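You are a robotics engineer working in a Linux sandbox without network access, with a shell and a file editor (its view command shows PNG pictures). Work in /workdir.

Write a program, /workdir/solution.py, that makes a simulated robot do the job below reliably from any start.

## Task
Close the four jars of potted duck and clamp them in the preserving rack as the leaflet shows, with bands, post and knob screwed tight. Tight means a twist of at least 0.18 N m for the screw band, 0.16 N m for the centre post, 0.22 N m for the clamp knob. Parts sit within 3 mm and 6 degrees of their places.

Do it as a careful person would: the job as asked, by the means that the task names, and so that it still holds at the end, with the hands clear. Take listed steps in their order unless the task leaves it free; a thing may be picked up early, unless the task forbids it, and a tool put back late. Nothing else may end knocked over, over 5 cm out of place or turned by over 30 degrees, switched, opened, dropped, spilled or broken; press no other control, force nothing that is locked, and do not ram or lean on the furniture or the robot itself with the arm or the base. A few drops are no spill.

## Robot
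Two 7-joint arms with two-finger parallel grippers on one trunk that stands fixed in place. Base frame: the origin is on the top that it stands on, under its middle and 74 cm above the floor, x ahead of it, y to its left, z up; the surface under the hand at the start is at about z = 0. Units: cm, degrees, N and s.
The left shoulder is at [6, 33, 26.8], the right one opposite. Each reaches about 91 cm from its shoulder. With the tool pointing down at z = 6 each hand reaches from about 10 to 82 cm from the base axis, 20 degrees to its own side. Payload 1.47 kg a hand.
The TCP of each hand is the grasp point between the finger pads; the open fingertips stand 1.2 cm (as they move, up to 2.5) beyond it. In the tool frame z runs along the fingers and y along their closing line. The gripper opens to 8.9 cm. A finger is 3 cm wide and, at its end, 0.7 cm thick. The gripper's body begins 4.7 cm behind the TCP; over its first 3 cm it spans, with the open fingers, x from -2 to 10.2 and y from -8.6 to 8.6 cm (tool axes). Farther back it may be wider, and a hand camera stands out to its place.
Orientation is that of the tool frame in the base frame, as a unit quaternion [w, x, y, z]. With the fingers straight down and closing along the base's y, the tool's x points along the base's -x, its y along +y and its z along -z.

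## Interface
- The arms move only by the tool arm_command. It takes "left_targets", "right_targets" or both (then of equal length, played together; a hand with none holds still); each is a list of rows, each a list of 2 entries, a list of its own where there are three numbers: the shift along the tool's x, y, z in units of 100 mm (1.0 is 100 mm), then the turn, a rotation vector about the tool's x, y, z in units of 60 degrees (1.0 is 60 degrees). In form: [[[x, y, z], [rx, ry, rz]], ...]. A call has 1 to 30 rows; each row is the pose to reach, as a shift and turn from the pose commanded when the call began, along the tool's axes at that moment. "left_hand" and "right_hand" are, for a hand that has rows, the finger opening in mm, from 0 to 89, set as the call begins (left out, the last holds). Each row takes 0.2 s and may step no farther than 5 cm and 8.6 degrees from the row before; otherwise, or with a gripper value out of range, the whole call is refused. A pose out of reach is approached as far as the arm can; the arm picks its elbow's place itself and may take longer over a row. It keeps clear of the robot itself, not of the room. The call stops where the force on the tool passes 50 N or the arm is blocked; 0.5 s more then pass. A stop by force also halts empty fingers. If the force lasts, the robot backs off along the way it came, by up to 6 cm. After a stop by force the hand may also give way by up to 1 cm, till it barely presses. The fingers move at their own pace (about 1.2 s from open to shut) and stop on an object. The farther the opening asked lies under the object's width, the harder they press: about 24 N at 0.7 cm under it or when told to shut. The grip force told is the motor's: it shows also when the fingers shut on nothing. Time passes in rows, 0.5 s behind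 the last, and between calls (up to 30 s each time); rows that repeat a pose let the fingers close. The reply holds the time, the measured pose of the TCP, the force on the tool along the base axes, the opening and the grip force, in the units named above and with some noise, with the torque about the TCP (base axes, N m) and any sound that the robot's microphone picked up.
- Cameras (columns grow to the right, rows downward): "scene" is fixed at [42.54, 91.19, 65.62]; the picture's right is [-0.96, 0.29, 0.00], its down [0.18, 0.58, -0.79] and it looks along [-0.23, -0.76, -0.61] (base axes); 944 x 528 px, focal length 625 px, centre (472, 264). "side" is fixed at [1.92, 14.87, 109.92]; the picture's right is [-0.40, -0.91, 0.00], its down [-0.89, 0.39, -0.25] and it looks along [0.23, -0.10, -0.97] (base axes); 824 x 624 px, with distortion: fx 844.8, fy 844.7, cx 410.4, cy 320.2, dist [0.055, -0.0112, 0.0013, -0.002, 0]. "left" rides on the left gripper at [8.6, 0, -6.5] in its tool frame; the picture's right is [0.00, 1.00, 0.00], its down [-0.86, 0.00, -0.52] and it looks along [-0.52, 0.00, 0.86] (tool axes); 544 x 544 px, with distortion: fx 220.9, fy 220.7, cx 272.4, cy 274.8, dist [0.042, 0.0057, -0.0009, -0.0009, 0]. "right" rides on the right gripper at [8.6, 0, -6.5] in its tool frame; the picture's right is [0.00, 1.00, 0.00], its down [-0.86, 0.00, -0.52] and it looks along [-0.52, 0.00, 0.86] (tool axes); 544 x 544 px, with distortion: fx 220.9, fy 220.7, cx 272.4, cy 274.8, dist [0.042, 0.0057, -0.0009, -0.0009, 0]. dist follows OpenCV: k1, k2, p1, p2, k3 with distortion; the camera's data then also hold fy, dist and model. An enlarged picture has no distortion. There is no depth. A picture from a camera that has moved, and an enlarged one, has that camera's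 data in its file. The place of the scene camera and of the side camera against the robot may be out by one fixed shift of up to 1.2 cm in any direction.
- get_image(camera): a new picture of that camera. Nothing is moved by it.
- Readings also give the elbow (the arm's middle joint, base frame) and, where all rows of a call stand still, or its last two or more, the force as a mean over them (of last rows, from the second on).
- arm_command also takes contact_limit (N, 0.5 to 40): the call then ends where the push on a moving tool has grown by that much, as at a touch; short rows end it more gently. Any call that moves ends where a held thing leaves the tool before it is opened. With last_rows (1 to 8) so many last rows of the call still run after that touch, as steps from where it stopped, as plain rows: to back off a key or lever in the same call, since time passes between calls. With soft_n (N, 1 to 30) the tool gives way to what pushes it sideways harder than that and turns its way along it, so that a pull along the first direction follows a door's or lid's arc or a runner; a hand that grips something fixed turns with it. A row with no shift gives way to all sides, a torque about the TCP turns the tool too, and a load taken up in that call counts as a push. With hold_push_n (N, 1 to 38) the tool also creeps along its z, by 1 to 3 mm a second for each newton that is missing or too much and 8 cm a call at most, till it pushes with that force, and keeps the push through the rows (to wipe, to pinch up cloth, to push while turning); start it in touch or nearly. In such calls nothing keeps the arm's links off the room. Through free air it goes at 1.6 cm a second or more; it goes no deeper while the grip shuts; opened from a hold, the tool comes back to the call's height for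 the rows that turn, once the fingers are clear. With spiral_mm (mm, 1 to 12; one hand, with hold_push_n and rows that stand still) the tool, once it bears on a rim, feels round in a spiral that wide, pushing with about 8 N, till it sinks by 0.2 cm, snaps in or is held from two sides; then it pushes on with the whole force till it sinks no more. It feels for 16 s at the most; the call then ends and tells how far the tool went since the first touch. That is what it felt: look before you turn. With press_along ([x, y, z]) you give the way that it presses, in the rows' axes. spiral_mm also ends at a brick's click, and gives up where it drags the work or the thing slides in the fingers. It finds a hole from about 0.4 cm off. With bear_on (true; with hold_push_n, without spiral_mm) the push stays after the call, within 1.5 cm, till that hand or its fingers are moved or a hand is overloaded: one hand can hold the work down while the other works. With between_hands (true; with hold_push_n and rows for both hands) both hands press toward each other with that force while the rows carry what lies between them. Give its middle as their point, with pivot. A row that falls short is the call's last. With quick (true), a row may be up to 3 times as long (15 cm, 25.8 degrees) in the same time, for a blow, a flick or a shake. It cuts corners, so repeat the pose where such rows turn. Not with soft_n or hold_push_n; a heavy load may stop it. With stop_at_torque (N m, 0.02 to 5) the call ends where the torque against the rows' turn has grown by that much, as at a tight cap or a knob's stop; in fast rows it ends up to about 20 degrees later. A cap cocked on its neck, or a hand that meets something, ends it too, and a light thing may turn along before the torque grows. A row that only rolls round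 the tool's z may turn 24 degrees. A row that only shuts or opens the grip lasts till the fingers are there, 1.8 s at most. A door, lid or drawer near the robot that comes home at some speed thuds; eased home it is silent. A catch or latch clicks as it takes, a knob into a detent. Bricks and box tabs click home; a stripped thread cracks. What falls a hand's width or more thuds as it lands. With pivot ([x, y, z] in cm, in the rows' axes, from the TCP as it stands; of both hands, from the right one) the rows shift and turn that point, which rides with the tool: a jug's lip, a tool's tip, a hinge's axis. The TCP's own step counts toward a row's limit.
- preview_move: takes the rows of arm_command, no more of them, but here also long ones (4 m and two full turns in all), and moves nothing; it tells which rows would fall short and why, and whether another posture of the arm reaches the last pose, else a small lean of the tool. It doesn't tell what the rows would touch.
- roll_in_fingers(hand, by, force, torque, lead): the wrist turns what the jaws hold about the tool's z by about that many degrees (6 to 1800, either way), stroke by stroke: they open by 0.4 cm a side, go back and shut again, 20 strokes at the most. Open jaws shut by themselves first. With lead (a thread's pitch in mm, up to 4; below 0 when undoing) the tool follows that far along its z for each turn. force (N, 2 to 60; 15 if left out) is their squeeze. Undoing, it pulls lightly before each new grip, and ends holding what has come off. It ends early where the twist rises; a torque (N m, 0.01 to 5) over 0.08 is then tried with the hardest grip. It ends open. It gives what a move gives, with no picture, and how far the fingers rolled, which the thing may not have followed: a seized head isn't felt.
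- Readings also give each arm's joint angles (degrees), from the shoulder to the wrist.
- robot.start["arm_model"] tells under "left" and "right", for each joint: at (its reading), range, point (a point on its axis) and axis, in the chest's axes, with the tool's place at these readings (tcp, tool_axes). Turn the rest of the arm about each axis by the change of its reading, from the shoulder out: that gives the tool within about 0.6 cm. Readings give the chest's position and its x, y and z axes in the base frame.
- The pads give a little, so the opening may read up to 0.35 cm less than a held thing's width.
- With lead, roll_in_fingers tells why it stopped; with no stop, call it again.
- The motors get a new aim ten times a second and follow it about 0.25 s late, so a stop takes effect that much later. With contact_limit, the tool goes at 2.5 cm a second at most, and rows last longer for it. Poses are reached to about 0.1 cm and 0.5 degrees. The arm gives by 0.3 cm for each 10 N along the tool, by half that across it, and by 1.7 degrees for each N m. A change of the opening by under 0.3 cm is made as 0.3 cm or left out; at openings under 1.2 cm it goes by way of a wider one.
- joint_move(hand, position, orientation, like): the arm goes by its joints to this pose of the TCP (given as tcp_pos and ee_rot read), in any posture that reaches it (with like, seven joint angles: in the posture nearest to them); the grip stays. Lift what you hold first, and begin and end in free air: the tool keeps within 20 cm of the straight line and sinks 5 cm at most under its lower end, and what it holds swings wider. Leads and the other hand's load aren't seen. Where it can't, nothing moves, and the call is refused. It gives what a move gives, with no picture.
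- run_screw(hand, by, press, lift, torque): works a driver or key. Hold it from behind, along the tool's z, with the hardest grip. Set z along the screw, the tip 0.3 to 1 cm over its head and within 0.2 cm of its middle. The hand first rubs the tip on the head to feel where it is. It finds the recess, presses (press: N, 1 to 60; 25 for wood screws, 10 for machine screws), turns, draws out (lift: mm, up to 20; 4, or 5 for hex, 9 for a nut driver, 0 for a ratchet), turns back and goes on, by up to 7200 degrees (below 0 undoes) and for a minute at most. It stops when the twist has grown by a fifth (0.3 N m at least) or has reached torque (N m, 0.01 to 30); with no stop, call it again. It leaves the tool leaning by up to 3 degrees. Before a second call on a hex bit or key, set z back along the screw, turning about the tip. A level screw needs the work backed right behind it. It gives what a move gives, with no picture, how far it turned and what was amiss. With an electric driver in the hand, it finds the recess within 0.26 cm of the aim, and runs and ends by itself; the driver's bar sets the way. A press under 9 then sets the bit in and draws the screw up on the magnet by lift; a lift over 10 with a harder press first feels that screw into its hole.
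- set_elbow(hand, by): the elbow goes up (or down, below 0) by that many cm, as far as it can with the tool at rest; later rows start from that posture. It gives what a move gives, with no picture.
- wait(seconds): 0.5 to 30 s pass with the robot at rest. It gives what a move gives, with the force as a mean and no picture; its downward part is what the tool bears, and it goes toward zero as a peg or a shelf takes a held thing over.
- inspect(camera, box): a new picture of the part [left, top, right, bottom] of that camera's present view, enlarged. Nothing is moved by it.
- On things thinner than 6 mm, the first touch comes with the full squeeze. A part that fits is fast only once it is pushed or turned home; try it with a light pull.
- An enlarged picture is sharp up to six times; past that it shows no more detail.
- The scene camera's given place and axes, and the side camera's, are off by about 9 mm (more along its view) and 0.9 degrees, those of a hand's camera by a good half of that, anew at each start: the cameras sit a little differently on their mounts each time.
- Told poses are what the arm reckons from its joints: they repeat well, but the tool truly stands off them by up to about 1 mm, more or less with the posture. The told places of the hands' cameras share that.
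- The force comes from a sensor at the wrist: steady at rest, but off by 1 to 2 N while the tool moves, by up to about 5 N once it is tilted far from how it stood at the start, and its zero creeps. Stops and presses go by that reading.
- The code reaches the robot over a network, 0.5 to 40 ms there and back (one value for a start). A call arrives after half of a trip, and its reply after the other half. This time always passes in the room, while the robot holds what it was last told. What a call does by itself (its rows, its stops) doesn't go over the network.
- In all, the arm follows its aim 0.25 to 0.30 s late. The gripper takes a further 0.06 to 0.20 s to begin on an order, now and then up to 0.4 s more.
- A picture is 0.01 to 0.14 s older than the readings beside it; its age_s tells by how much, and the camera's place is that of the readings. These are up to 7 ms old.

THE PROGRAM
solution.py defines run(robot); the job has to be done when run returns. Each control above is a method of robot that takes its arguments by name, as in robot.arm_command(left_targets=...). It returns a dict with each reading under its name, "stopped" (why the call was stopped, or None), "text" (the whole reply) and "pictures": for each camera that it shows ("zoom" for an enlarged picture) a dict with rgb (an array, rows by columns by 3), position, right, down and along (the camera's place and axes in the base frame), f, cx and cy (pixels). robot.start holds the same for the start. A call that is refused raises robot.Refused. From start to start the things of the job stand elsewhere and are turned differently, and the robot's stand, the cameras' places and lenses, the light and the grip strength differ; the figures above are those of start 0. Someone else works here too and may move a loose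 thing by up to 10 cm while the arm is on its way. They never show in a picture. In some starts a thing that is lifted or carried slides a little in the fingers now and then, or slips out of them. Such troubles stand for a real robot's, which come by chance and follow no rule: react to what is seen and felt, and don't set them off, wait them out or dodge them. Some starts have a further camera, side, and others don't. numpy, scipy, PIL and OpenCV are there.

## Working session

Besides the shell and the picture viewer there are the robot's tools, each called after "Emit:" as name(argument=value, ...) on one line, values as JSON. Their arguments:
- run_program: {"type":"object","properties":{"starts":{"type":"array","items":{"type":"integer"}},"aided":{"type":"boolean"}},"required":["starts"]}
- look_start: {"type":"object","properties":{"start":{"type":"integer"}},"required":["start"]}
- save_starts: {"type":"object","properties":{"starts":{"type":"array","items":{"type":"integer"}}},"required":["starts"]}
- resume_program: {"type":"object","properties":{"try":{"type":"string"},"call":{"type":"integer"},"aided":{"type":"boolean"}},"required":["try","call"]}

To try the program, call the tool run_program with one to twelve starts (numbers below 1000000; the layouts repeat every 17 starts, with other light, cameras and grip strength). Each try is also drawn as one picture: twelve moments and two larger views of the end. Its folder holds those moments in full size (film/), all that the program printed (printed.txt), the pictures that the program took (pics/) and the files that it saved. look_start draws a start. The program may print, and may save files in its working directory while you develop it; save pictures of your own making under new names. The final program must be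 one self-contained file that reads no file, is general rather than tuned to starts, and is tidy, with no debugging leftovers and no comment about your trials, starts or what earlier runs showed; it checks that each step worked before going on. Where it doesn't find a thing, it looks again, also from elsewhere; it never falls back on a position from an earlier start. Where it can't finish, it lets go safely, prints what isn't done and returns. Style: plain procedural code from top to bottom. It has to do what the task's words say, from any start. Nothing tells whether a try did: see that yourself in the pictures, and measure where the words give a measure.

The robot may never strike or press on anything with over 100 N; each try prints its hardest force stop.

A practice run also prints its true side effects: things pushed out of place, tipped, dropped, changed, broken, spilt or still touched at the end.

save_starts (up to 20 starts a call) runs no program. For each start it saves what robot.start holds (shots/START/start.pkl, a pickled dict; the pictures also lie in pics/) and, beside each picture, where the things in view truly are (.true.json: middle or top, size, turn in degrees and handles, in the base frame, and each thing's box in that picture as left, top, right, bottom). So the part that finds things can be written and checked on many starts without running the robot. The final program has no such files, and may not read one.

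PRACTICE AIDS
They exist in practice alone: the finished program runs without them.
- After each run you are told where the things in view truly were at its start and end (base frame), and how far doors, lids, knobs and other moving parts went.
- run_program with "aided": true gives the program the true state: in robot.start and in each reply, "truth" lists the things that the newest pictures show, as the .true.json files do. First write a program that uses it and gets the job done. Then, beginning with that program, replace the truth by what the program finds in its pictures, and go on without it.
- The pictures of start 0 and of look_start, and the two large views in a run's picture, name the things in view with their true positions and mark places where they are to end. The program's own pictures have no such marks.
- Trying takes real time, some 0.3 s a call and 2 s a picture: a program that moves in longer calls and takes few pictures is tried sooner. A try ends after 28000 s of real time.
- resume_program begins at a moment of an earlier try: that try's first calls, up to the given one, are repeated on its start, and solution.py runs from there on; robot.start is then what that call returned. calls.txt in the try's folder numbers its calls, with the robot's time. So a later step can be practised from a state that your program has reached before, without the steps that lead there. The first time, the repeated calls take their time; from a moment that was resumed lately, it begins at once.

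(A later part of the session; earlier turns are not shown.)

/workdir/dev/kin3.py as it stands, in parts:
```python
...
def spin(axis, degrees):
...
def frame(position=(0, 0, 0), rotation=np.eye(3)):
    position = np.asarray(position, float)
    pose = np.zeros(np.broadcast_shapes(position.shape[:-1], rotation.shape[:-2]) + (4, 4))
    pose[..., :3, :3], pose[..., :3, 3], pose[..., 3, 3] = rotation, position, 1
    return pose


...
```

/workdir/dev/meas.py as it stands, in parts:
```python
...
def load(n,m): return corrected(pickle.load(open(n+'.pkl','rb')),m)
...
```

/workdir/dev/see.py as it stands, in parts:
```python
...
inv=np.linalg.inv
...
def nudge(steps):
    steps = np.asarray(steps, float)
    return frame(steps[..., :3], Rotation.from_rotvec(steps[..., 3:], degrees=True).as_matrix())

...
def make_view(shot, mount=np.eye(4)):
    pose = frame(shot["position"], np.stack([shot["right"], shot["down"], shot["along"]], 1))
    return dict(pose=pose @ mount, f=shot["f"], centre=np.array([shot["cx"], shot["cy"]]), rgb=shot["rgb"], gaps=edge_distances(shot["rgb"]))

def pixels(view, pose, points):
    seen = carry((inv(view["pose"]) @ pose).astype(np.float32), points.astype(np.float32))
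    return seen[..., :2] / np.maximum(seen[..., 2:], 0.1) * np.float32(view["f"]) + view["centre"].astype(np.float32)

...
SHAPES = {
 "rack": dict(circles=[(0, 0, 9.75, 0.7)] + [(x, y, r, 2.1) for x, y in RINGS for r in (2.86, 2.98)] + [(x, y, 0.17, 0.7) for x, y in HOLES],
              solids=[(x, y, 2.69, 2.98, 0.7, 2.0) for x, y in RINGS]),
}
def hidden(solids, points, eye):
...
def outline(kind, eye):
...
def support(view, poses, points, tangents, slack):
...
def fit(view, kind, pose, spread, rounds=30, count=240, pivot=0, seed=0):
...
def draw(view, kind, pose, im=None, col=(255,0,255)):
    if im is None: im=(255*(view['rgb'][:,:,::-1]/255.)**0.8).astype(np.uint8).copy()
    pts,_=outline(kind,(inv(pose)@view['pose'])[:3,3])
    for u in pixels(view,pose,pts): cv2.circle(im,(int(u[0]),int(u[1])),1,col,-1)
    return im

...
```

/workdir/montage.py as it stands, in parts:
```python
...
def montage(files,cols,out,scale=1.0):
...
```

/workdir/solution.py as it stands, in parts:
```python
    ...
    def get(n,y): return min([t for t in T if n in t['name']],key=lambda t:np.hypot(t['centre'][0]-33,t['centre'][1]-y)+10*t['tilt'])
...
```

```bash
cd /workdir && cat > dev/t_geo.py <<'EOF'
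import sys,pickle,time; sys.path[:0]=['dev','.']
from see import *; from montage import montage
from scipy.optimize import minimize
from scipy import ndimage as ndi
np.set_printoptions(precision=3,suppress=True,linewidth=150)
M=pickle.load(open('dev/mounts.pkl','rb'))
def arc(v,c,r,h,part,slack):
    a0=np.arctan2(v['pose'][1,3]-c[1],v['pose'][0,3]-c[0])
    a=a0+{'all':np.linspace(0,2*np.pi,72,endpoint=False),'near':np.linspace(-1.1,1.1,30),'far':np.pi+np.linspace(-1.3,1.3,30)}[part]
    r=np.atleast_1d(r)[:,None]
    P=np.stack([r*np.cos(a),r*np.sin(a),0*r*a+h],-1); T=np.stack([-np.sin(a),np.cos(a),0*a],-1)
    return np.array([support(v,frame([c[0],c[1],c[2]]),p,T,slack) for p in P])
SEED={'jar':(1.925,6.2),'post':(1.2,8.0),'lid':(2.22,1.25),'band':(1.55,2.1),'knob':(0.3,2.1),'cross':(0.33,1.8)}
RNG={'jar':(1.6,2.8,-.1,7.5),'post':(0.1,1.4,-.1,11.2),'lid':(1.4,2.4,-.1,1.5),'band':(1.3,2.7,-.1,2.3),'knob':(0.2,2.0,-.1,2.3),'cross':(0.2,1.8,-.1,2.0)}
ims=[]
for n in sys.argv[1:]:
  for s in (8,6):
    D=[d for d in pickle.load(open(f'runs/011_start{s}/close.pkl','rb')) if d['name']==n]
    V=[make_view(d,nudge(M[s,d['hand']])) for d in D]; t=D[0]['truth']; z0=t['foot_top_z'][0]
    x=np.array([*t['centre'][:2],*SEED[n]])
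    for sl in (12,4,2):
        x=minimize(lambda x:-np.mean([arc(v,[x[0],x[1],z0],x[2],x[3],'all',sl) for v in V]),x,method='Nelder-Mead',options=dict(initial_simplex=np.vstack([x,x+np.eye(4)*0.01*sl]))).x
    print(n,s,t['centre'],t['tilt'],t['size'],len(V),x)
    a,b,c,d=RNG[n]; rs=np.arange(a,b,0.015); hs=np.arange(c,d,0.03 if d<3 else 0.04)
    for part in('all','near','far'):
        H=np.array([np.mean([arc(v,[x[0],x[1],z0],rs,h,part,2) for v in V],0) for h in hs])
        pk=np.argwhere(H==ndi.maximum_filter(H,7)); pk=sorted(pk,key=lambda a:-H[a[0],a[1]])[:9]
        print('  ',part,' '.join('(%.2f,%.2f):%.2f'%(rs[j],hs[i],H[i,j]) for i,j in pk if H[i,j]>0.35))
EOF
python dev/t_geo.py lid band knob cross & python dev/t_geo.py jar post > /tmp/o2; wait; cat /tmp/o2
```

```text
lid 8 [26.2, -6.0, 1.6] 0 [4.5, 4.5, 1.3] 5 [26.173 -6.034  2.221  1.278]
   all (2.22,1.28):0.70 (1.74,0.02):0.51 (2.25,0.86):0.50 (1.85,0.83):0.36
   near (2.22,0.80):0.77 (2.19,1.22):0.75 (1.91,-0.04):0.64 (1.83,0.77):0.49 (1.86,0.56):0.47 (1.70,0.29):0.45 (1.74,-0.10):0.44 (1.68,0.47):0.44 (1.71,0.11):0.42
   far (2.24,1.25):0.76 (1.79,-0.04):0.69 (2.33,0.71):0.39 (1.91,0.80):0.38
lid 6 [25.8, -22.8, 1.6] 0 [4.5, 4.5, 1.3] 5 [ 25.785 -22.844   2.216   1.31 ]
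   all (2.21,1.31):0.67 (2.24,0.86):0.66 (1.86,0.86):0.64 (1.77,0.02):0.56 (2.33,1.13):0.50 (2.12,1.04):0.45 (2.13,0.41):0.40 (2.31,0.44):0.39 (1.95,-0.10):0.39
   near (2.28,1.01):0.80 (2.24,1.37):0.79 (1.91,0.98):0.77 (2.28,0.80):0.72 (1.97,0.14):0.69 (1.77,0.65):0.69 (2.21,0.62):0.69 (2.33,0.50):0.54 (1.94,0.56):0.49
   far (2.15,1.40):0.80 (1.68,0.17):0.77 (1.82,0.95):0.76 (2.24,0.86):0.71 (1.52,1.40):0.46 (2.36,0.05):0.41 (2.33,0.29):0.40 (1.73,1.49):0.37
band 8 [33.2, -13.8, 2.0] 0 [5.1, 5.1, 2.1] 5 [ 33.166 -13.81    1.57    2.166]
   all (1.57,2.15):0.81 (2.54,2.09):0.78
   near (1.55,2.12):0.83 (2.57,2.18):0.76 (2.50,1.97):0.74 (2.48,2.12):0.73 (2.66,0.53):0.56 (2.54,0.17):0.53 (1.67,0.02):0.38
   far (1.60,2.12):0.86 (2.57,2.06):0.84 (1.66,1.79):0.55
band 6 [33.2, -13.8, 2.0] 0 [5.1, 5.1, 2.1] 5 [ 33.192 -13.864   1.577   2.187]
   all (2.54,2.12):0.71 (1.58,2.18):0.64
   near (2.57,2.21):0.79 (1.61,2.27):0.72 (2.56,0.23):0.52 (2.69,0.68):0.46 (1.76,0.20):0.43 (1.76,-0.01):0.41 (2.69,1.04):0.37 (2.66,1.34):0.37 (1.75,0.44):0.36
   far (2.47,2.24):0.80 (1.52,2.27):0.73 (1.54,2.00):0.59 (1.39,2.24):0.49 (1.61,1.31):0.40 (1.64,1.10):0.39
knob 8 [39.5, -31.7, 2.0] 0 [3.8, 3.8, 2.1] 5 [ 39.451 -31.68    0.322   2.16 ]
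   all (0.32,2.15):0.80 (1.85,2.15):0.75
   near (0.31,2.12):0.83 (1.85,2.18):0.78 (1.93,0.92):0.73 (1.58,-0.01):0.38
   far (0.34,2.12):0.82 (1.88,2.12):0.80
knob 6 [40.5, -29.1, 2.0] 0 [3.8, 3.8, 2.1] 5 [ 40.495 -29.181   0.326   2.19 ]
   all (1.85,2.18):0.65 (0.32,2.18):0.65 (1.97,1.07):0.37
   near (0.37,2.27):0.74 (1.90,2.27):0.73 (1.99,1.10):0.66 (1.90,0.86):0.59 (1.97,1.46):0.40 (1.70,-0.01):0.39 (1.63,0.11):0.37
   far (1.79,2.27):0.75 (0.28,2.27):0.74 (0.28,2.03):0.47
cross 8 [43.8, -11.0, 1.8] 0 [12.9, 12.9, 1.8] 5 [ 43.763 -10.998   0.319   1.85 ]
   all (0.32,1.85):0.97 (1.69,1.82):0.79 (1.75,0.59):0.43 (1.76,0.71):0.43 (1.79,1.07):0.42
   near (0.32,1.85):0.98 (1.66,1.70):0.80 (1.72,0.50):0.59
   far (0.32,1.85):0.95 (1.63,1.91):0.84
cross 6 [43.8, -11.0, 1.8] 0 [12.9, 12.9, 1.8] 5 [ 43.829 -11.124   0.333   1.863]
   all (0.34,1.85):0.89 (1.67,1.82):0.80 (1.75,0.65):0.44 (1.79,0.86):0.43
   near (0.37,1.94):0.92 (1.67,1.76):0.84 (1.69,1.88):0.83 (1.73,0.56):0.61
   far (0.31,1.91):0.92 (1.61,1.94):0.84 (1.67,1.82):0.84
jar 8 [24.8, 39.5, 4.5] 0 [5.2, 5.2, 7.2] 5 [24.788 39.456  1.925  6.229]
   all (1.93,6.22):0.86 (1.94,7.22):0.82 (2.24,7.22):0.74 (2.24,5.82):0.72 (2.59,5.30):0.66 (2.12,6.94):0.64 (2.45,4.98):0.63 (2.05,7.46):0.55 (2.59,0.14):0.53
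   near (2.60,0.18):0.90 (1.93,7.18):0.89 (2.36,4.66):0.88 (1.90,6.18):0.87 (2.23,7.18):0.85 (2.23,5.78):0.85 (2.47,5.02):0.82 (2.41,0.62):0.82 (2.45,0.06):0.78
   far (1.93,6.22):0.89 (1.96,7.18):0.80 (2.17,7.34):0.74 (2.27,7.18):0.74 (2.09,6.98):0.73 (2.08,5.98):0.72 (1.84,7.38):0.71 (2.27,5.66):0.68 (2.23,6.78):0.60
jar 6 [26.0, 48.7, 4.5] 0 [5.2, 5.2, 7.2] 5 [26.007 48.727  1.915  6.29 ]
   all (1.91,6.30):0.85 (1.93,7.30):0.83 (2.24,7.26):0.74 (2.23,5.86):0.72 (2.57,5.34):0.67 (2.44,5.02):0.65 (2.15,6.90):0.61 (2.42,6.46):0.51 (2.06,6.06):0.50
   near (1.96,7.34):0.92 (2.36,4.74):0.90 (2.45,5.02):0.88 (2.24,5.94):0.87 (1.93,6.30):0.87 (1.88,7.14):0.86 (2.24,7.30):0.84 (2.11,5.50):0.80 (2.02,6.58):0.79
   far (1.94,7.26):0.89 (1.93,6.26):0.89 (2.08,6.02):0.76 (2.24,7.26):0.73 (2.26,5.70):0.68 (2.36,5.46):0.64 (2.56,5.38):0.57 (2.60,5.10):0.53 (2.35,6.62):0.50
post 8 [39.8, 48.0, 6.4] 0 [2.5, 2.5, 11.0] 5 [39.776 47.962  1.213  8.021]
   all (1.21,8.02):0.77 (0.19,11.06):0.67 (0.30,10.90):0.59 (0.28,8.10):0.55 (0.21,8.38):0.50 (0.21,9.06):0.49 (0.16,8.90):0.49 (0.28,10.50):0.46 (0.27,9.94):0.46
   near (1.21,8.02):0.79 (1.33,5.46):0.66 (0.17,11.02):0.64 (0.42,0.22):0.63 (0.89,1.46):0.61 (0.30,8.10):0.61 (0.68,1.06):0.58 (0.61,0.82):0.58 (0.19,9.02):0.57
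   far (0.21,11.02):0.78 (0.30,10.90):0.77 (1.21,8.06):0.76 (0.24,8.30):0.49 (0.19,8.78):0.45 (0.25,7.90):0.44 (0.19,10.42):0.44 (0.21,9.38):0.44 (0.22,9.10):0.44
post 6 [39.8, 48.0, 6.4] 0 [2.5, 2.5, 11.0] 5 [39.811 48.013  1.208  8.099]
   all (1.21,8.10):0.79 (0.19,11.10):0.70 (0.27,8.02):0.49 (0.89,0.02):0.43 (0.30,10.26):0.42 (0.22,10.34):0.40 (0.30,8.98):0.39 (0.10,7.78):0.38 (0.27,9.22):0.38
   near (1.23,8.10):0.80 (0.22,11.14):0.70 (0.30,8.14):0.69 (0.92,0.18):0.64 (1.29,5.38):0.61 (0.82,1.54):0.54 (0.13,7.82):0.54 (0.74,1.30):0.53 (0.68,0.90):0.52
   far (0.19,11.14):0.76 (1.20,8.14):0.76 (0.28,10.98):0.74 (0.22,10.34):0.43 (0.30,10.42):0.40 (0.31,10.18):0.40 (0.10,10.54):0.36
```

```bash
cd /workdir && cat >> dev/see.py <<'EOF'

ARM=[[(1.5,.95,.5),(8.1,.95,.5)],[(8.1,.95,.5),(8.1,-.95,.5)],[(8.1,-.95,.5),(1.5,-.95,.5)]]
SHAPES.update({
 "jar": dict(circles=[(0,0,1.92,6.2),(0,0,1.94,7.2),(0,0,2.24,7.2),(0,0,2.24,5.8),(0,0,2.44,4.93),(0,0,2.6,0.15)],
             solids=[(0,0,-1,2.44,0,4.93),(0,0,-1,2.24,4.93,5.8),(0,0,-1,1.92,5.8,6.2)], walls=[(2.6,0.3,5.2)]),
 "post": dict(circles=[(0,0,1.21,8),(0,0,0.2,11),(0,0,0.3,8),(0,0,1.27,5.2),(0,0,0.92,1.6),(0,0,0.92,0.05)],
              solids=[(0,0,-1,0.92,0,5.1),(0,0,-1,1.23,5.1,8),(0,0,-1,0.3,8,10.9)], walls=[(0.92,0,5.1),(1.26,5.1,8),(0.3,8,11)]),
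 "lid": dict(circles=[(0,0,2.22,1.27),(0,0,2.25,0.82),(0,0,1.86,0.82),(0,0,1.76,0),(0,0,2.25,0.6)], solids=[(0,0,1.8,2.25,0,0.8)]),
 "band": dict(circles=[(0,0,1.57,2.1),(0,0,2.53,2.06),(0,0,2.58,0.05)], solids=[(0,0,1.57,2.5,1.8,2.05),(0,0,2.25,2.55,0,2)], walls=[(2.58,0,2)]),
 "knob": dict(circles=[(0,0,0.32,2.1),(0,0,1.86,2.1),(0,0,1.9,0.85)], solids=[(0,0,-1,1.86,0.85,2.1)]),
 "cross": dict(circles=[(0,0,0.325,1.8),(0,0,1.68,1.78)], solids=[(0,0,-1,1.68,0,1.78)], lines=[l for a in (45,135,225,315) for l in np.array(ARM)@spin(Z,a).T]),
})
EOF
cat > dev/t_fit.py <<'EOF'
import sys,pickle,time; sys.path[:0]=['dev','.']
from see import *; from montage import montage
np.set_printoptions(precision=2,suppress=True,linewidth=150)
M=pickle.load(open('dev/mounts.pkl','rb'))
PIV=dict(jar=6,post=8,lid=1,band=2,knob=2,cross=1)
ims=[]; rg=np.random.default_rng(1)
for n in PIV:
  for s in (8,6):
    D=[d for d in pickle.load(open(f'runs/011_start{s}/close.pkl','rb')) if d['name']==n]
    out=[]
    for d in D:
        v=make_view(d,nudge(M[s,d['hand']])); t=d['truth']
        p0=frame([*t['centre'][:2],t['foot_top_z'][0]],spin(Z,t['yaw']))
        c=frame([0,0,PIV[n]])
        p,sc=fit(v,n,p0@c@nudge(rg.normal(size=6)*[.3,.3,.3,4,4,2])@inv(c),[.6,.6,.6,8,8,5*(n=='cross')],pivot=PIV[n])
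        e=(p@c)[:3,3]-(p0@c)[:3,3]
        out.append('%s %s %.2f'%(e,np.round(np.degrees(p[:2,2]),1),sc))
        if s==8 and d['k'] in(0,4): ims.append(draw(v,n,p))
    print(n,s,' | '.join(out))
montage(ims,4,'v/m1.png',0.85)
EOF
python dev/t_fit.py
```

```text
jar 8 [-0.04 -0.06  0.03] [-0.4 -0. ] 0.87 | [-0.01 -0.06  0.06] [ 0. -0.] 0.86 | [-0.   -0.02  0.07] [0.1 0.1] 0.85 | [-0.02 -0.03  0.1 ] [-0.2 -0. ] 0.84 | [-0.03 -0.04 -0.13] [ 2.  -2.1] 0.76
jar 6 [0.01 0.05 0.04] [0.2 0.1] 0.87 | [0.   0.04 0.07] [0.  0.3] 0.84 | [-0.01  0.01  0.04] [-0.3 -0.2] 0.84 | [-0.    0.    0.12] [-0.1  0.2] 0.81 | [0.02 0.01 0.12] [ 0.1 -0.2] 0.92
post 8 [ 0.02  0.03 -0.05] [-0.   0.5] 0.68 | [-0.15  0.02 -0.28] [-0.5 -0.1] 0.76 | [-0.04 -0.1  -0.07] [0.1 0.4] 0.78 | [ 0.02 -0.02 -0.03] [ 0.  -0.3] 0.72 | [-0.07 -0.06 -0.09] [0.4 0.6] 0.93
post 6 [ 0.07  0.08 -0.02] [0.3 0.5] 0.78 | [-0.11  0.06 -0.19] [-0.5  0.3] 0.80 | [-0.06 -0.09 -0.17] [-0.3 -0.4] 0.82 | [ 0.08 -0.03 -0.22] [ 0.1 -0.5] 0.74 | [ 0.03  0.01 -0.01] [0.9 0.7] 0.83
lid 8 [-0.08  0.02 -0.08] [ -1.6 -12.4] 0.40 | [-0.04 -0.   -0.03] [-0.1 -0.4] 0.61 | [-0.02 -0.03  0.01] [-0.  -0.3] 0.73 | [ 0.03 -0.05 -0.03] [-0.2  0. ] 0.80 | [-0.06 -0.05  0.1 ] [ 0.7 -0.4] 0.82
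lid 6 [ 0.04  0.03 -0.05] [-0.1 -0.5] 0.84 | [-0.05  0.   -0.06] [0.2 0.1] 0.88 | [-0.04 -0.1  -0.04] [-0.3  0.2] 0.85 | [ 0.01 -0.07 -0.  ] [ 0.2 -0.2] 0.84 | [-0.04 -0.09  0.05] [-0.1  0.1] 0.82
band 8 [-0.01  0.05 -0.04] [ 0.1 -1.1] 0.80 | [-0.07  0.01 -0.05] [1.4 0.3] 0.82 | [-0.05 -0.08 -0.04] [0.3 1.4] 0.79 | [-0.   -0.03 -0.02] [-2.  -0.1] 0.81 | [-0.08 -0.   -0.01] [2.4 0.1] 0.94
band 6 [ 0.06  0.01 -0.04] [ 0.2 -1.6] 0.82 | [-0.01 -0.03  0.02] [ 1.6 -0.7] 0.81 | [-0.03 -0.11  0.03] [0.2 1.4] 0.80 | [ 0.04 -0.08 -0.01] [-1.8 -0. ] 0.80 | [-0.05 -0.14  0.21] [ 4.1 -3.5] 0.94
knob 8 [-0.04 -0.    0.1 ] [0.9 0.4] 0.81 | [-0.08  0.02 -0.03] [-0.3  0.5] 0.87 | [-0.06  0.01  0.02] [-0.5 -0.5] 0.82 | [-0.05  0.01  0.05] [0.4 0.6] 0.83 | [-0.08  0.03  0.11] [-3.4  1.5] 0.86
knob 6 [ 0.06 -0.09  0.08] [0.8 0.8] 0.83 | [-0.01 -0.05  0.04] [-0.2  0.2] 0.92 | [-0.02 -0.1   0.06] [-0.2 -0.5] 0.87 | [-0.02 -0.1   0.06] [0.7 0.4] 0.87 | [-0.08 -0.12  0.05] [-2.8  3.9] 0.91
cross 8 [-0.08 -0.18  0.33] [0.4 0.2] 0.64 | [ 0.08 -0.08  0.2 ] [-1.4 -0.4] 0.63 | [-0.05  0.07  0.12] [-1.2 -0.4] 0.61 | [ 0.07 -0.03 -0.19] [-1.  -1.5] 0.73 | [-0.02  0.01  1.01] [0.1 2.5] 0.64
cross 6 [ 0.08 -0.31  0.31] [0.8 2. ] 0.70 | [-0.11 -0.1  -0.38] [0.3 0.1] 0.65 | [ 0.01 -0.01  0.23] [0. 0.] 0.62 | [-0.03 -0.11  0.16] [-0.8 -0.7] 0.77 | [-0.04 -0.2   1.39] [ 1.1 -1.4] 0.72
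```

View /workdir/v/m1.png

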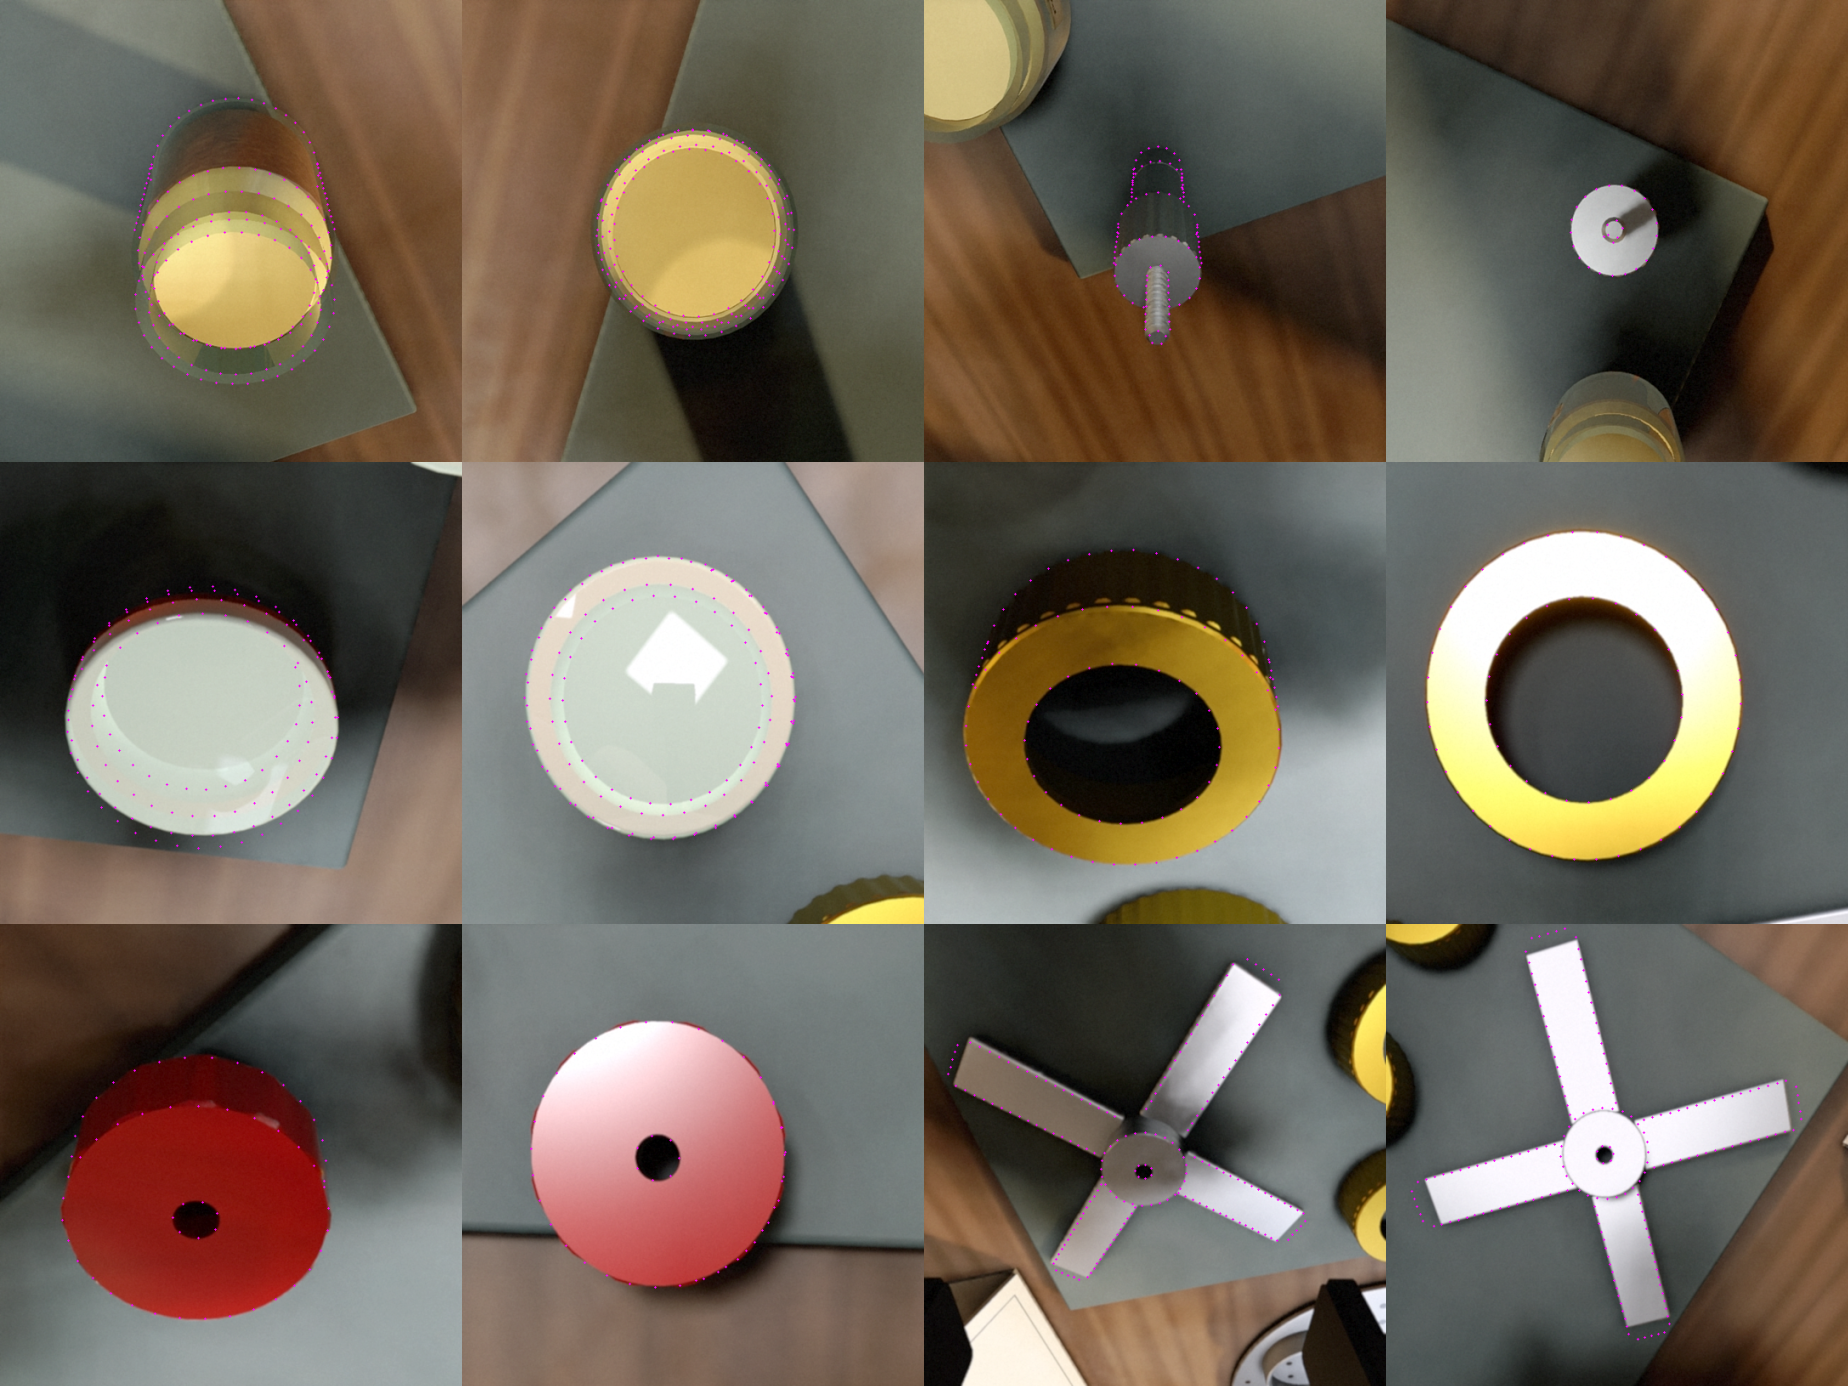

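```bash
cd /workdir && cat > dev/t_ref.py <<'EOF'
import sys,pickle,time; sys.path[:0]=['dev','.']
from see import *; from montage import montage
from scipy.optimize import minimize
np.set_printoptions(precision=3,suppress=True,linewidth=150)
M=pickle.load(open('dev/mounts.pkl','rb'))
def nm(f,x,s): 
    x=np.array(x,float); return minimize(f,x,method='Nelder-Mead',options=dict(initial_simplex=np.vstack([x,x+np.diag(np.ones(len(x))*s)]),xatol=2e-3,fatol=1e-4))
def ring(r,h,a): return np.stack([r*np.cos(a),r*np.sin(a),0*a+h],1),np.stack([-np.sin(a),np.cos(a),0*a],1)
A=np.linspace(0,2*np.pi,90,endpoint=False)
for n in sys.argv[1:]:
    VP=[]; sh=SHAPES[n]; r0,h0=sh['circles'][0][2:]
    for s in (8,6,0):
        D=[d for d in pickle.load(open(f'runs/011_start{s}/close.pkl','rb')) if d['name']==n]
        t=D[0]['truth']
        if t['tilt']>0 or (s==0 and n=='band'): continue
        V=[make_view(d,nudge(M[s,d['hand']])) for d in D]
        x=[*t['centre'][:2],t['foot_top_z'][0]+0.05]; P,T=ring(r0,h0,A)
        for sl in (8,4,2): x=nm(lambda x:-np.mean([support(v,frame(x),P,T,sl) for v in V]),x,0.01*sl).x
        print(n,s,'dz',x[2]-t['foot_top_z'][0])
        for v in V:
            y=nm(lambda y:-support(v,frame([*y,x[2]]),P,T,2),x[:2],0.03).x
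            VP.append((v,frame([*y,x[2]],spin(Z,t['yaw']))))
    for _,_,r,h in sh['circles']:
        vis=[A[~hidden(sh['solids'],ring(r,h,A)[0],(inv(p)@v['pose'])[:3,3])] for v,p in VP]
        tot=sum(map(len,vis)); y=[r,h]
        f=lambda y,sl:-sum(len(a)*support(v,p,*ring(*y,a),sl) for (v,p),a in zip(VP,vis) if len(a))/max(tot,1)
        b=f(y,2)
        for sl in(3,2): o=nm(lambda y:f(y,sl),y,0.03); y=o.x
        print('   circle',(r,h),'->',y,'%.2f -> %.2f'%(-b,-o.fun),tot)
    for r,lo,hi in sh.get('walls',[]):
        def g(r):
            SHAPES['tmp']=dict(circles=[],solids=sh['solids'],walls=[(r,lo,hi)]); o=[]
            for v,p in VP:
                try: o.append(support(v,p,*outline('tmp',(inv(p)@v['pose'])[:3,3]),2))
                except Exception: pass
            return np.nanmean(o)
        rs=r+np.arange(-0.06,0.061,0.015); print('   wall',r,np.array([g(a) for a in rs]))
    if n=='cross':
        def g(y,sl):
            L,w,h=y; arm=[[(1.5,w,h),(L,w,h)],[(L,w,h),(L,-w,h)],[(L,-w,h),(1.5,-w,h)]]
            SHAPES['tmp']=dict(circles=[],solids=sh['solids'],lines=[l for a in (45,135,225,315) for l in np.array(arm)@spin(Z,a).T])
            return -np.mean([support(v,p,*outline('tmp',(inv(p)@v['pose'])[:3,3]),sl) for v,p in VP])
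        y=[8.05,1.1,.5]
        for sl in (5,2): o=nm(lambda y:g(y,sl),y,0.05); y=o.x; print('   arms',y,o.fun)
EOF
python dev/t_ref.py lid band knob cross 2>&1 | grep -v -i warn & python dev/t_ref.py jar post > /tmp/o2 2>&1; wait; grep -v -i warn /tmp/o2
```

```text
  return (inside / (1 + (gaps / slack) ** 2)).mean(-1)
  ret = ret.dtype.type(ret / rcount)
  return np.nanmean(o)
lid 8 dz 0.010511714748450918
lid 6 dz 0.03813295686551321
lid 0 dz -0.028576993353128688
   circle (2.22, 1.27) -> [2.217 1.269] 0.90 -> 0.90 1350
   circle (2.25, 0.82) -> [2.235 0.815] 0.67 -> 0.72 1350
   circle (1.86, 0.82) -> [1.868 0.823] 0.71 -> 0.75 1350
   circle (1.76, 0) -> [1.749 0.02 ] 0.86 -> 0.89 886
   circle (2.25, 0.6) -> [2.251 0.66 ] 0.64 -> 0.75 623
band 8 dz 0.0674976853631245
band 6 dz 0.08458545580881094
   circle (1.57, 2.1) -> [1.576 2.104] 0.93 -> 0.96 900
   circle (2.53, 2.06) -> [2.548 2.041] 0.77 -> 0.84 900
   circle (2.58, 0.05) -> [2.547 0.087] 0.45 -> 0.71 336
   wall 2.58 [  nan 0.759 0.774 0.657 0.458 0.319 0.234 0.193 0.167]
knob 8 dz 0.06248306198163711
knob 6 dz 0.08203956347110497
   circle (0.32, 2.1) -> [0.322 2.104] 0.95 -> 0.97 900
   circle (1.86, 2.1) -> [1.851 2.098] 0.81 -> 0.87 900
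   circle (1.9, 0.85) -> [1.866 0.703] 0.64 -> 0.74 368
cross 8 dz 0.05308388535733011
cross 6 dz 0.06136389565451206
cross 0 dz 0.021383372331267858
   circle (0.325, 1.8) -> [0.329 1.803] 0.97 -> 0.98 1350
   circle (1.68, 1.78) -> [1.681 1.748] 0.80 -> 0.80 1350
   arms [7.961 1.055 0.321] -0.9666192531585693
   arms [7.958 1.056 0.33 ] -0.8540516495704651
  return (inside / (1 + (gaps / slack) ** 2)).mean(-1)
  ret = ret.dtype.type(ret / rcount)
  return np.nanmean(o)
jar 8 dz 0.022052299543179443
jar 6 dz 0.08345388688944311
jar 0 dz 0.06359014457948375
   circle (1.92, 6.2) -> [1.924 6.198] 0.90 -> 0.90 1350
   circle (1.94, 7.2) -> [1.942 7.202] 0.90 -> 0.90 1350
   circle (2.24, 7.2) -> [2.246 7.196] 0.80 -> 0.80 1350
   circle (2.24, 5.8) -> [2.243 5.806] 0.74 -> 0.74 1350
   circle (2.44, 4.93) -> [2.45  4.919] 0.81 -> 0.84 922
   circle (2.6, 0.15) -> [2.602 0.144] 0.83 -> 0.84 569
   wall 2.6 [0.633 0.711 0.738 0.765 0.76  0.743 0.688 0.607 0.515]
post 8 dz 0.02933171282820879
post 6 dz 0.08749134691347382
post 0 dz 0.029813621591534445
   circle (1.21, 8) -> [1.21  7.999] 0.89 -> 0.89 1257
   circle (0.2, 11) -> [ 0.201 11.014] 0.76 -> 0.77 1350
   circle (0.3, 8) -> [0.287 8.013] 0.65 -> 0.70 753
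   circle (1.27, 5.2) -> [1.243 5.11 ] 0.61 -> 0.66 606
   circle (0.92, 1.6) -> [0.91  1.442] 0.60 -> 0.68 576
   circle (0.92, 0.05) -> [ 0.891 -0.053] 0.65 -> 0.67 576
   wall 0.92 [  nan   nan   nan 0.675 0.627 0.551 0.467 0.39  0.326]
   wall 1.26 [  nan 0.732 0.798 0.845 0.796 0.685 0.535 0.427 0.319]
   wall 0.3 [  nan   nan   nan 0.81  0.801 0.705 0.563 0.435 0.312]
```

```bash
cd /workdir && cat >> dev/see.py <<'EOF'

PLATE=0.66
ARM=[[(1.5,1.055,.33),(7.96,1.055,.33)],[(7.96,1.055,.33),(7.96,-1.055,.33)],[(7.96,-1.055,.33),(1.5,-1.055,.33)]]
SHAPES.update({
 "jar": dict(circles=[(0,0,1.92,6.2),(0,0,1.94,7.2),(0,0,2.245,7.2),(0,0,2.245,5.8),(0,0,2.45,4.92),(0,0,2.6,0.15)],
             solids=[(0,0,-1,2.44,0,4.92),(0,0,-1,2.24,4.92,5.8),(0,0,-1,1.92,5.8,6.2)], walls=[(2.59,0.3,5.2)], face=(1.2,6.2)),
 "post": dict(circles=[(0,0,1.21,8),(0,0,0.2,11),(0,0,0.29,8),(0,0,1.245,5.1),(0,0,0.91,1.45),(0,0,0.9,0)],
              solids=[(0,0,-1,0.9,0,5.1),(0,0,-1,1.22,5.1,8),(0,0,-1,0.29,8,10.9)], walls=[(0.9,0,5.1),(1.245,5.1,8),(0.29,8,11)], face=(0.8,8)),
 "lid": dict(circles=[(0,0,2.217,1.25),(0,0,2.235,0.8),(0,0,1.868,0.8),(0,0,1.75,0),(0,0,2.25,0.64)], solids=[(0,0,1.8,2.25,0,0.78)], face=(1.0,1.3)),
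 "band": dict(circles=[(0,0,1.576,2.1),(0,0,2.548,2.04),(0,0,2.55,0.08)], solids=[(0,0,1.58,2.5,1.8,2.04),(0,0,2.25,2.54,0,2)], walls=[(2.545,0,2)], face=(2.05,2.1)),
 "knob": dict(circles=[(0,0,0.322,2.1),(0,0,1.85,2.1),(0,0,1.87,0.7)], solids=[(0,0,-1,1.85,0.7,2.1)], face=(1.1,2.1)),
 "cross": dict(circles=[(0,0,0.329,1.8),(0,0,1.68,1.75)], solids=[(0,0,-1,1.68,0,1.75)], lines=[l for a in (45,135,225,315) for l in np.array(ARM)@spin(Z,a).T], face=(1.0,1.8)),
})
SHAPES['rack']['face']=(9.3,0.7)
def mosaic(tiles, f=640):
    centre = np.array([820.0, 820.0])
    rgb = np.zeros((1060, 1640, 3), np.uint8)
    for tile in tiles:
        scale = f / tile["f"]
        shift = centre - scale * np.array([tile["cx"], tile["cy"]]) + (scale - 1) / 2
        cv2.warpAffine(tile["rgb"], np.array([[scale, 0, shift[0]], [0, scale, shift[1]]]), rgb.shape[1::-1], rgb, borderMode=cv2.BORDER_TRANSPARENT)
    return dict(tiles[-1], rgb=rgb, f=f, cx=centre[0], cy=centre[1])

def colour(view, pose, radius, height):
    angles = np.arange(16) * np.pi / 8
    at = pixels(view, pose, np.stack([radius * np.cos(angles), radius * np.sin(angles), 0 * angles + height], 1))
    at = np.clip(at, 0, np.array(view["rgb"].shape[1::-1]) - 1).astype(int)
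    return np.median(view["rgb"][at[:, 1], at[:, 0]], 0) + 1.0

def search(view, kind, low=(-9, -52), high=(64, 84), most=8):
    shape = SHAPES[kind]
    top = shape["face"][1]
    grid = np.stack(np.meshgrid(np.arange(low[X], high[X], 0.35), np.arange(low[Y], high[Y], 0.35), 0.45, indexing="ij"), -1)[:, :, 0]
    at = pixels(view, frame([0, 0, top]), grid.reshape(-1, 3)).reshape(grid.shape[:2] + (2,))
    inside = ((at > 5) & (at < np.array(view["rgb"].shape[1::-1]) - 5)).all(2)
    SHAPES['tmp']=dict(shape,circles=[c for c in shape['circles'] if c[:2]==(0,0)],lines=[])
    points, tangents = outline('tmp', np.array([0, 0, 50.0]))
    points,tangents=points[::2],tangents[::2]
    slack = 0.25 * view["f"] / (view["pose"][Z, 3] - top)
    scores = np.zeros(inside.shape, np.float32)
    if inside.any():
        scores[inside] = np.concatenate([support(view, frame(part), points, tangents, slack) for part in np.array_split(grid[inside], 20)])
    peaks = (scores == cv2.dilate(scores, np.ones((9, 9)))) & (scores > 0.4)
    found = []
    order=np.argsort(-scores[peaks])[:most]
    for rank,(spot,s0) in enumerate(zip(grid[peaks][order],scores[peaks][order])):
        pose = frame(spot)
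        keyed = kind in ("rack", "cross")
        if keyed:
            turned = frame(spot, spin(Z, np.arange(-45, 45, 3.0)))
            pose = turned[np.argmax(support(view, turned, *outline(kind, view["pose"][:3, 3] - spot), slack))]
        lean = 1 if kind == "rack" else 12
        pose, score = fit(view, kind, pose, [0.6, 0.6, 0.6, lean, lean, 3 * keyed], 20, 160, top)
        found.append((pose, score, s0, rank))
    return found
EOF
cat > dev/t_sur.py <<'EOF'
import sys,pickle,time; sys.path[:0]=['dev','.']
from see import *; from montage import montage
import json
np.set_printoptions(precision=2,suppress=True,linewidth=170)
H=dict(jar=7.2,post=11,lid=1.3,band=2.1,knob=2.1,cross=1.8,rack=2)
rows=[]
for s in map(int,sys.argv[1:]):
    D=pickle.load(open(f'runs/010_start{s}/survey.pkl','rb'))
    T=[]
    for d in D: T+=[t for t in d['truth'] if t not in T]
    for k,d in enumerate(D):
        t0=time.time(); v=make_view(mosaic(d['tiles']))
        for n in H:
            for p,sc,s0,rank in search(v,n,most=3 if n=='rack' else 10):
                c=(p@[0,0,H[n]/2,1])[:3]; t=min(T,key=lambda t:np.hypot(*(c-t['centre'])[:2])+100*(n not in t['name']))
                rows.append(dict(s=s,k=k,n=n,c=c,sc=sc,s0=s0,rank=rank,err=np.hypot(*(c-t['centre'])[:2]),t=t,tilt=np.degrees(np.arccos(p[2,2])),rgb=colour(v,p,*SHAPES[n]['face']),mid=colour(v,p,0.15,SHAPES[n]['face'][1])))
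        print(s,k,round(time.time()-t0,1),end='; ')
pickle.dump(rows,open('/tmp/sur%s.pkl'%sys.argv[1],'wb'))
EOF
export OMP_NUM_THREADS=1 OPENBLAS_NUM_THREADS=1; python dev/t_sur.py 0 1 2 3 4 5 & python dev/t_sur.py 6 7 8 9 10 11; wait
cat > dev/t_sur2.py <<'EOF'
import pickle,numpy as np
np.set_printoptions(precision=2,suppress=True,linewidth=170)
R=pickle.load(open('/tmp/sur0.pkl','rb'))+pickle.load(open('/tmp/sur6.pkl','rb'))
for n in 'rack jar post lid band knob cross'.split():
    A=[r for r in R if r['n']==n]; G=[r for r in A if r['err']<2]; B=[r for r in A if r['err']>=2]
    best={}
    for r in G:
        k=(r['s'],tuple(r['t']['centre']))
        if k not in best or best[k]['sc']<r['sc']: best[k]=r
    q=lambda a:np.percentile(a,[0,5,50,95,100]) if len(a) else None
    print(n,len(best),'things; best sc',q([r['sc'] for r in best.values()]),'all',q([r['sc'] for r in G]),'rank',q([r['rank'] for r in best.values()]),'tilterr',q([abs(r['tilt']-r['t']['tilt']) for r in best.values()]))
    print('    g/r',q([r['rgb'][1]/r['rgb'][0] for r in G]),'b/r',q([r['rgb'][2]/r['rgb'][0] for r in G]),'r',q([r['rgb'][0] for r in G]),'mid',q([r['mid'].sum()/r['rgb'].sum() for r in G]))
    B.sort(key=lambda r:-r['sc'])
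    print('    false',len(B),q([r['sc'] for r in B]))
    for r in B[:3]: print('      ',r['s'],r['k'],r['c'],'%.2f'%r['sc'],r['rgb'],r['mid'])
EOF
python dev/t_sur2.py
```

```text
0 0 5.3; 0 1 5.4; 0 2 5.0; 0 3 5.3; 1 0 4.7; 1 1 5.0; 1 2 4.8; 1 3 4.9; 2 0 5.1; 2 1 5.4; 2 2 5.2; 2 3 5.1; 3 0 4.9; 3 1 5.2; 3 2 5.0; 3 3 5.3; 4 0 5.3; 4 1 5.6; 4 2 4.4; 4 3 5.4; 5 0 5.0; 5 1 5.2; 5 2 4.9; 5 3 5.2; 6 0 5.3; 6 1 5.6; 6 2 4.8; 6 3 5.3; 7 0 5.1; 7 1 4.9; 7 2 4.6; 7 3 5.0; 8 0 4.7; 8 1 5.5; 8 2 5.1; 8 3 5.3; 9 0 5.0; 9 1 5.0; 9 2 4.9; 9 3 5.8; 10 0 4.9; 10 1 5.3; 10 2 4.8; 10 3 5.4; 11 0 5.1; 11 1 5.4; 11 2 4.8; 11 3 5.2; rack 12 things; best sc [0.82 0.83 0.87 0.9  0.9 ] all [0.35 0.42 0.84 0.89 0.9 ] rank [0. 0. 0. 0. 0.] tilterr [0.05 0.14 0.55 1.22 1.48]
    g/r [0.86 0.9  0.98 1.02 1.04] b/r [0.71 0.84 0.96 1.04 1.08] r [ 67.   83.5 189.5 233.  241. ] mid [0.01 0.34 0.6  1.63 2.37]
    false 97 [0.11 0.12 0.16 0.22 0.38]
       6 1 [36.22  6.86  0.66] 0.38 [182.  157.5 135.5] [105.   96.5  87. ]
       8 3 [30.86  8.33  1.5 ] 0.37 [120. 102.  93.] [189. 185. 191.]
       8 1 [30.87 16.15  0.35] 0.27 [120. 105.  92.] [229.  229.5 229. ]
jar 48 things; best sc [0.48 0.7  0.83 0.87 0.88] all [0.36 0.47 0.81 0.86 0.88] rank [0.   0.   1.   5.65 8.  ] tilterr [ 0.01  0.18  0.66 11.47 21.92]
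    g/r [0.63 0.84 0.92 1.   1.04] b/r [0.4  0.48 0.61 0.81 0.92] r [ 26.5 123.1 235.  256.  256. ] mid [0.56 0.91 1.01 1.04 1.63]
    false 357 [0.24 0.34 0.56 0.68 0.75]
       11 2 [ 5.47 46.33  5.75] 0.75 [167.5 126.   80. ] [168.  126.5  79.5]
       1 1 [37.94 24.03  5.6 ] 0.73 [186.  186.  185.5] [187.5 188.  186. ]
       3 1 [42.29 14.71  5.81] 0.72 [173.5 163.5 154. ] [178. 167. 158.]
post 12 things; best sc [0.74 0.75 0.79 0.83 0.84] all [0.45 0.6  0.77 0.82 0.84] rank [0.   0.   0.   4.45 5.  ] tilterr [0.11 0.19 0.69 1.12 1.3 ]
    g/r [0.9  0.93 0.99 1.02 1.11] b/r [0.8  0.86 0.95 1.07 1.09] r [ 37.5  43.3 164.5 233.  242. ] mid [0.37 0.38 0.95 1.68 1.74]
    false 455 [0.24 0.31 0.46 0.64 0.76]
       0 0 [37.01 -7.91  7.53] 0.76 [249.5 226.  202.5] [15.  13.5 10. ]
       9 3 [ 41.83 -13.4    6.6 ] 0.75 [209.5 189.5 180. ] [20. 19. 18.]
       7 0 [42.54 -2.92  6.62] 0.73 [216.  207.5 202. ] [10.5 11.5 10. ]
lid 48 things; best sc [0.66 0.74 0.85 0.91 0.93] all [0.6  0.68 0.81 0.9  0.93] rank [0. 0. 1. 3. 3.] tilterr [ 0.01  0.92 10.05 26.84 29.28]
    g/r [0.97 1.   1.08 1.15 1.22] b/r [0.84 0.87 1.   1.07 1.1 ] r [129.   148.   177.25 252.37 256.  ] mid [0.86 0.97 1.   1.04 1.5 ]
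    false 338 [0.33 0.41 0.52 0.7  0.74]
       1 1 [20.87 41.62  1.03] 0.74 [240. 237. 176.] [240. 239. 179.]
       3 2 [23.04 37.42  2.14] 0.74 [230.  215.5 158. ] [230. 215. 160.]
       3 1 [22.88 42.94  1.61] 0.74 [239. 207. 127.] [240. 207. 127.]
band 47 things; best sc [0.73 0.85 0.96 0.98 0.99] all [0.73 0.87 0.95 0.97 0.99] rank [0.  0.  2.  6.4 8. ] tilterr [ 0.    0.27  1.04  4.49 10.08]
    g/r [0.56 0.61 0.76 1.   1.04] b/r [0.04 0.05 0.13 0.79 0.98] r [ 54.    93.5  181.75 256.   256.  ] mid [0.08 0.22 0.45 0.83 1.17]
    false 364 [0.27 0.4  0.58 0.71 0.76]
       4 1 [29.68 36.4   1.59] 0.76 [177.5 165.5 107. ] [252.5 229.  161. ]
       9 3 [32.1   2.77  1.18] 0.76 [256. 256. 256.] [237.  226.5 219.5]
       6 1 [25.67 30.46  1.82] 0.75 [173.  152.5  94. ] [226.5 199.  132. ]
knob 10 things; best sc [0.86 0.88 0.94 0.95 0.96] all [0.8  0.84 0.92 0.95 0.96] rank [0.  0.  0.  3.2 5. ] tilterr [ 0.48  0.63  1.67 12.58 13.43]
    g/r [0.03 0.03 0.06 0.25 0.32] b/r [0.02 0.03 0.04 0.28 0.32] r [119.5  125.2  180.75 209.35 216.  ] mid [0.04 0.07 0.14 0.18 0.19]
    false 456 [0.32 0.4  0.57 0.75 0.85]
       2 0 [ 25.96 -18.08   0.63] 0.85 [150.5 174.5 158. ] [241.5 246.  232.5]
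       6 0 [ 25.95 -23.74   0.96] 0.84 [177. 191. 175.] [178.  192.  176.5]
       7 0 [ 26.42 -15.1    1.15] 0.82 [190.5 206.5 187. ] [255.  255.5 255.5]
cross 11 things; best sc [0.96 0.96 0.97 0.98 0.98] all [0.86 0.92 0.97 0.98 0.98] rank [0. 0. 0. 1. 2.] tilterr [0.14 0.17 0.61 1.16 1.3 ]
    g/r [0.9  0.91 0.97 1.   1.01] b/r [0.81 0.84 0.96 1.01 1.03] r [131.  147.8 206.5 250.  256. ] mid [0.03 0.04 0.08 0.12 0.12]
    false 447 [0.13 0.17 0.25 0.39 0.73]
       2 3 [ 39.45 -36.62   2.44] 0.73 [14.5  4.5  1. ] [14.  5.  1.]
       3 2 [10.44 39.32  1.64] 0.65 [56.  55.5 59.5] [65. 63. 68.]
       3 0 [-1.4  31.79  0.32] 0.55 [90.  72.5 60.5] [88. 72. 61.]
```

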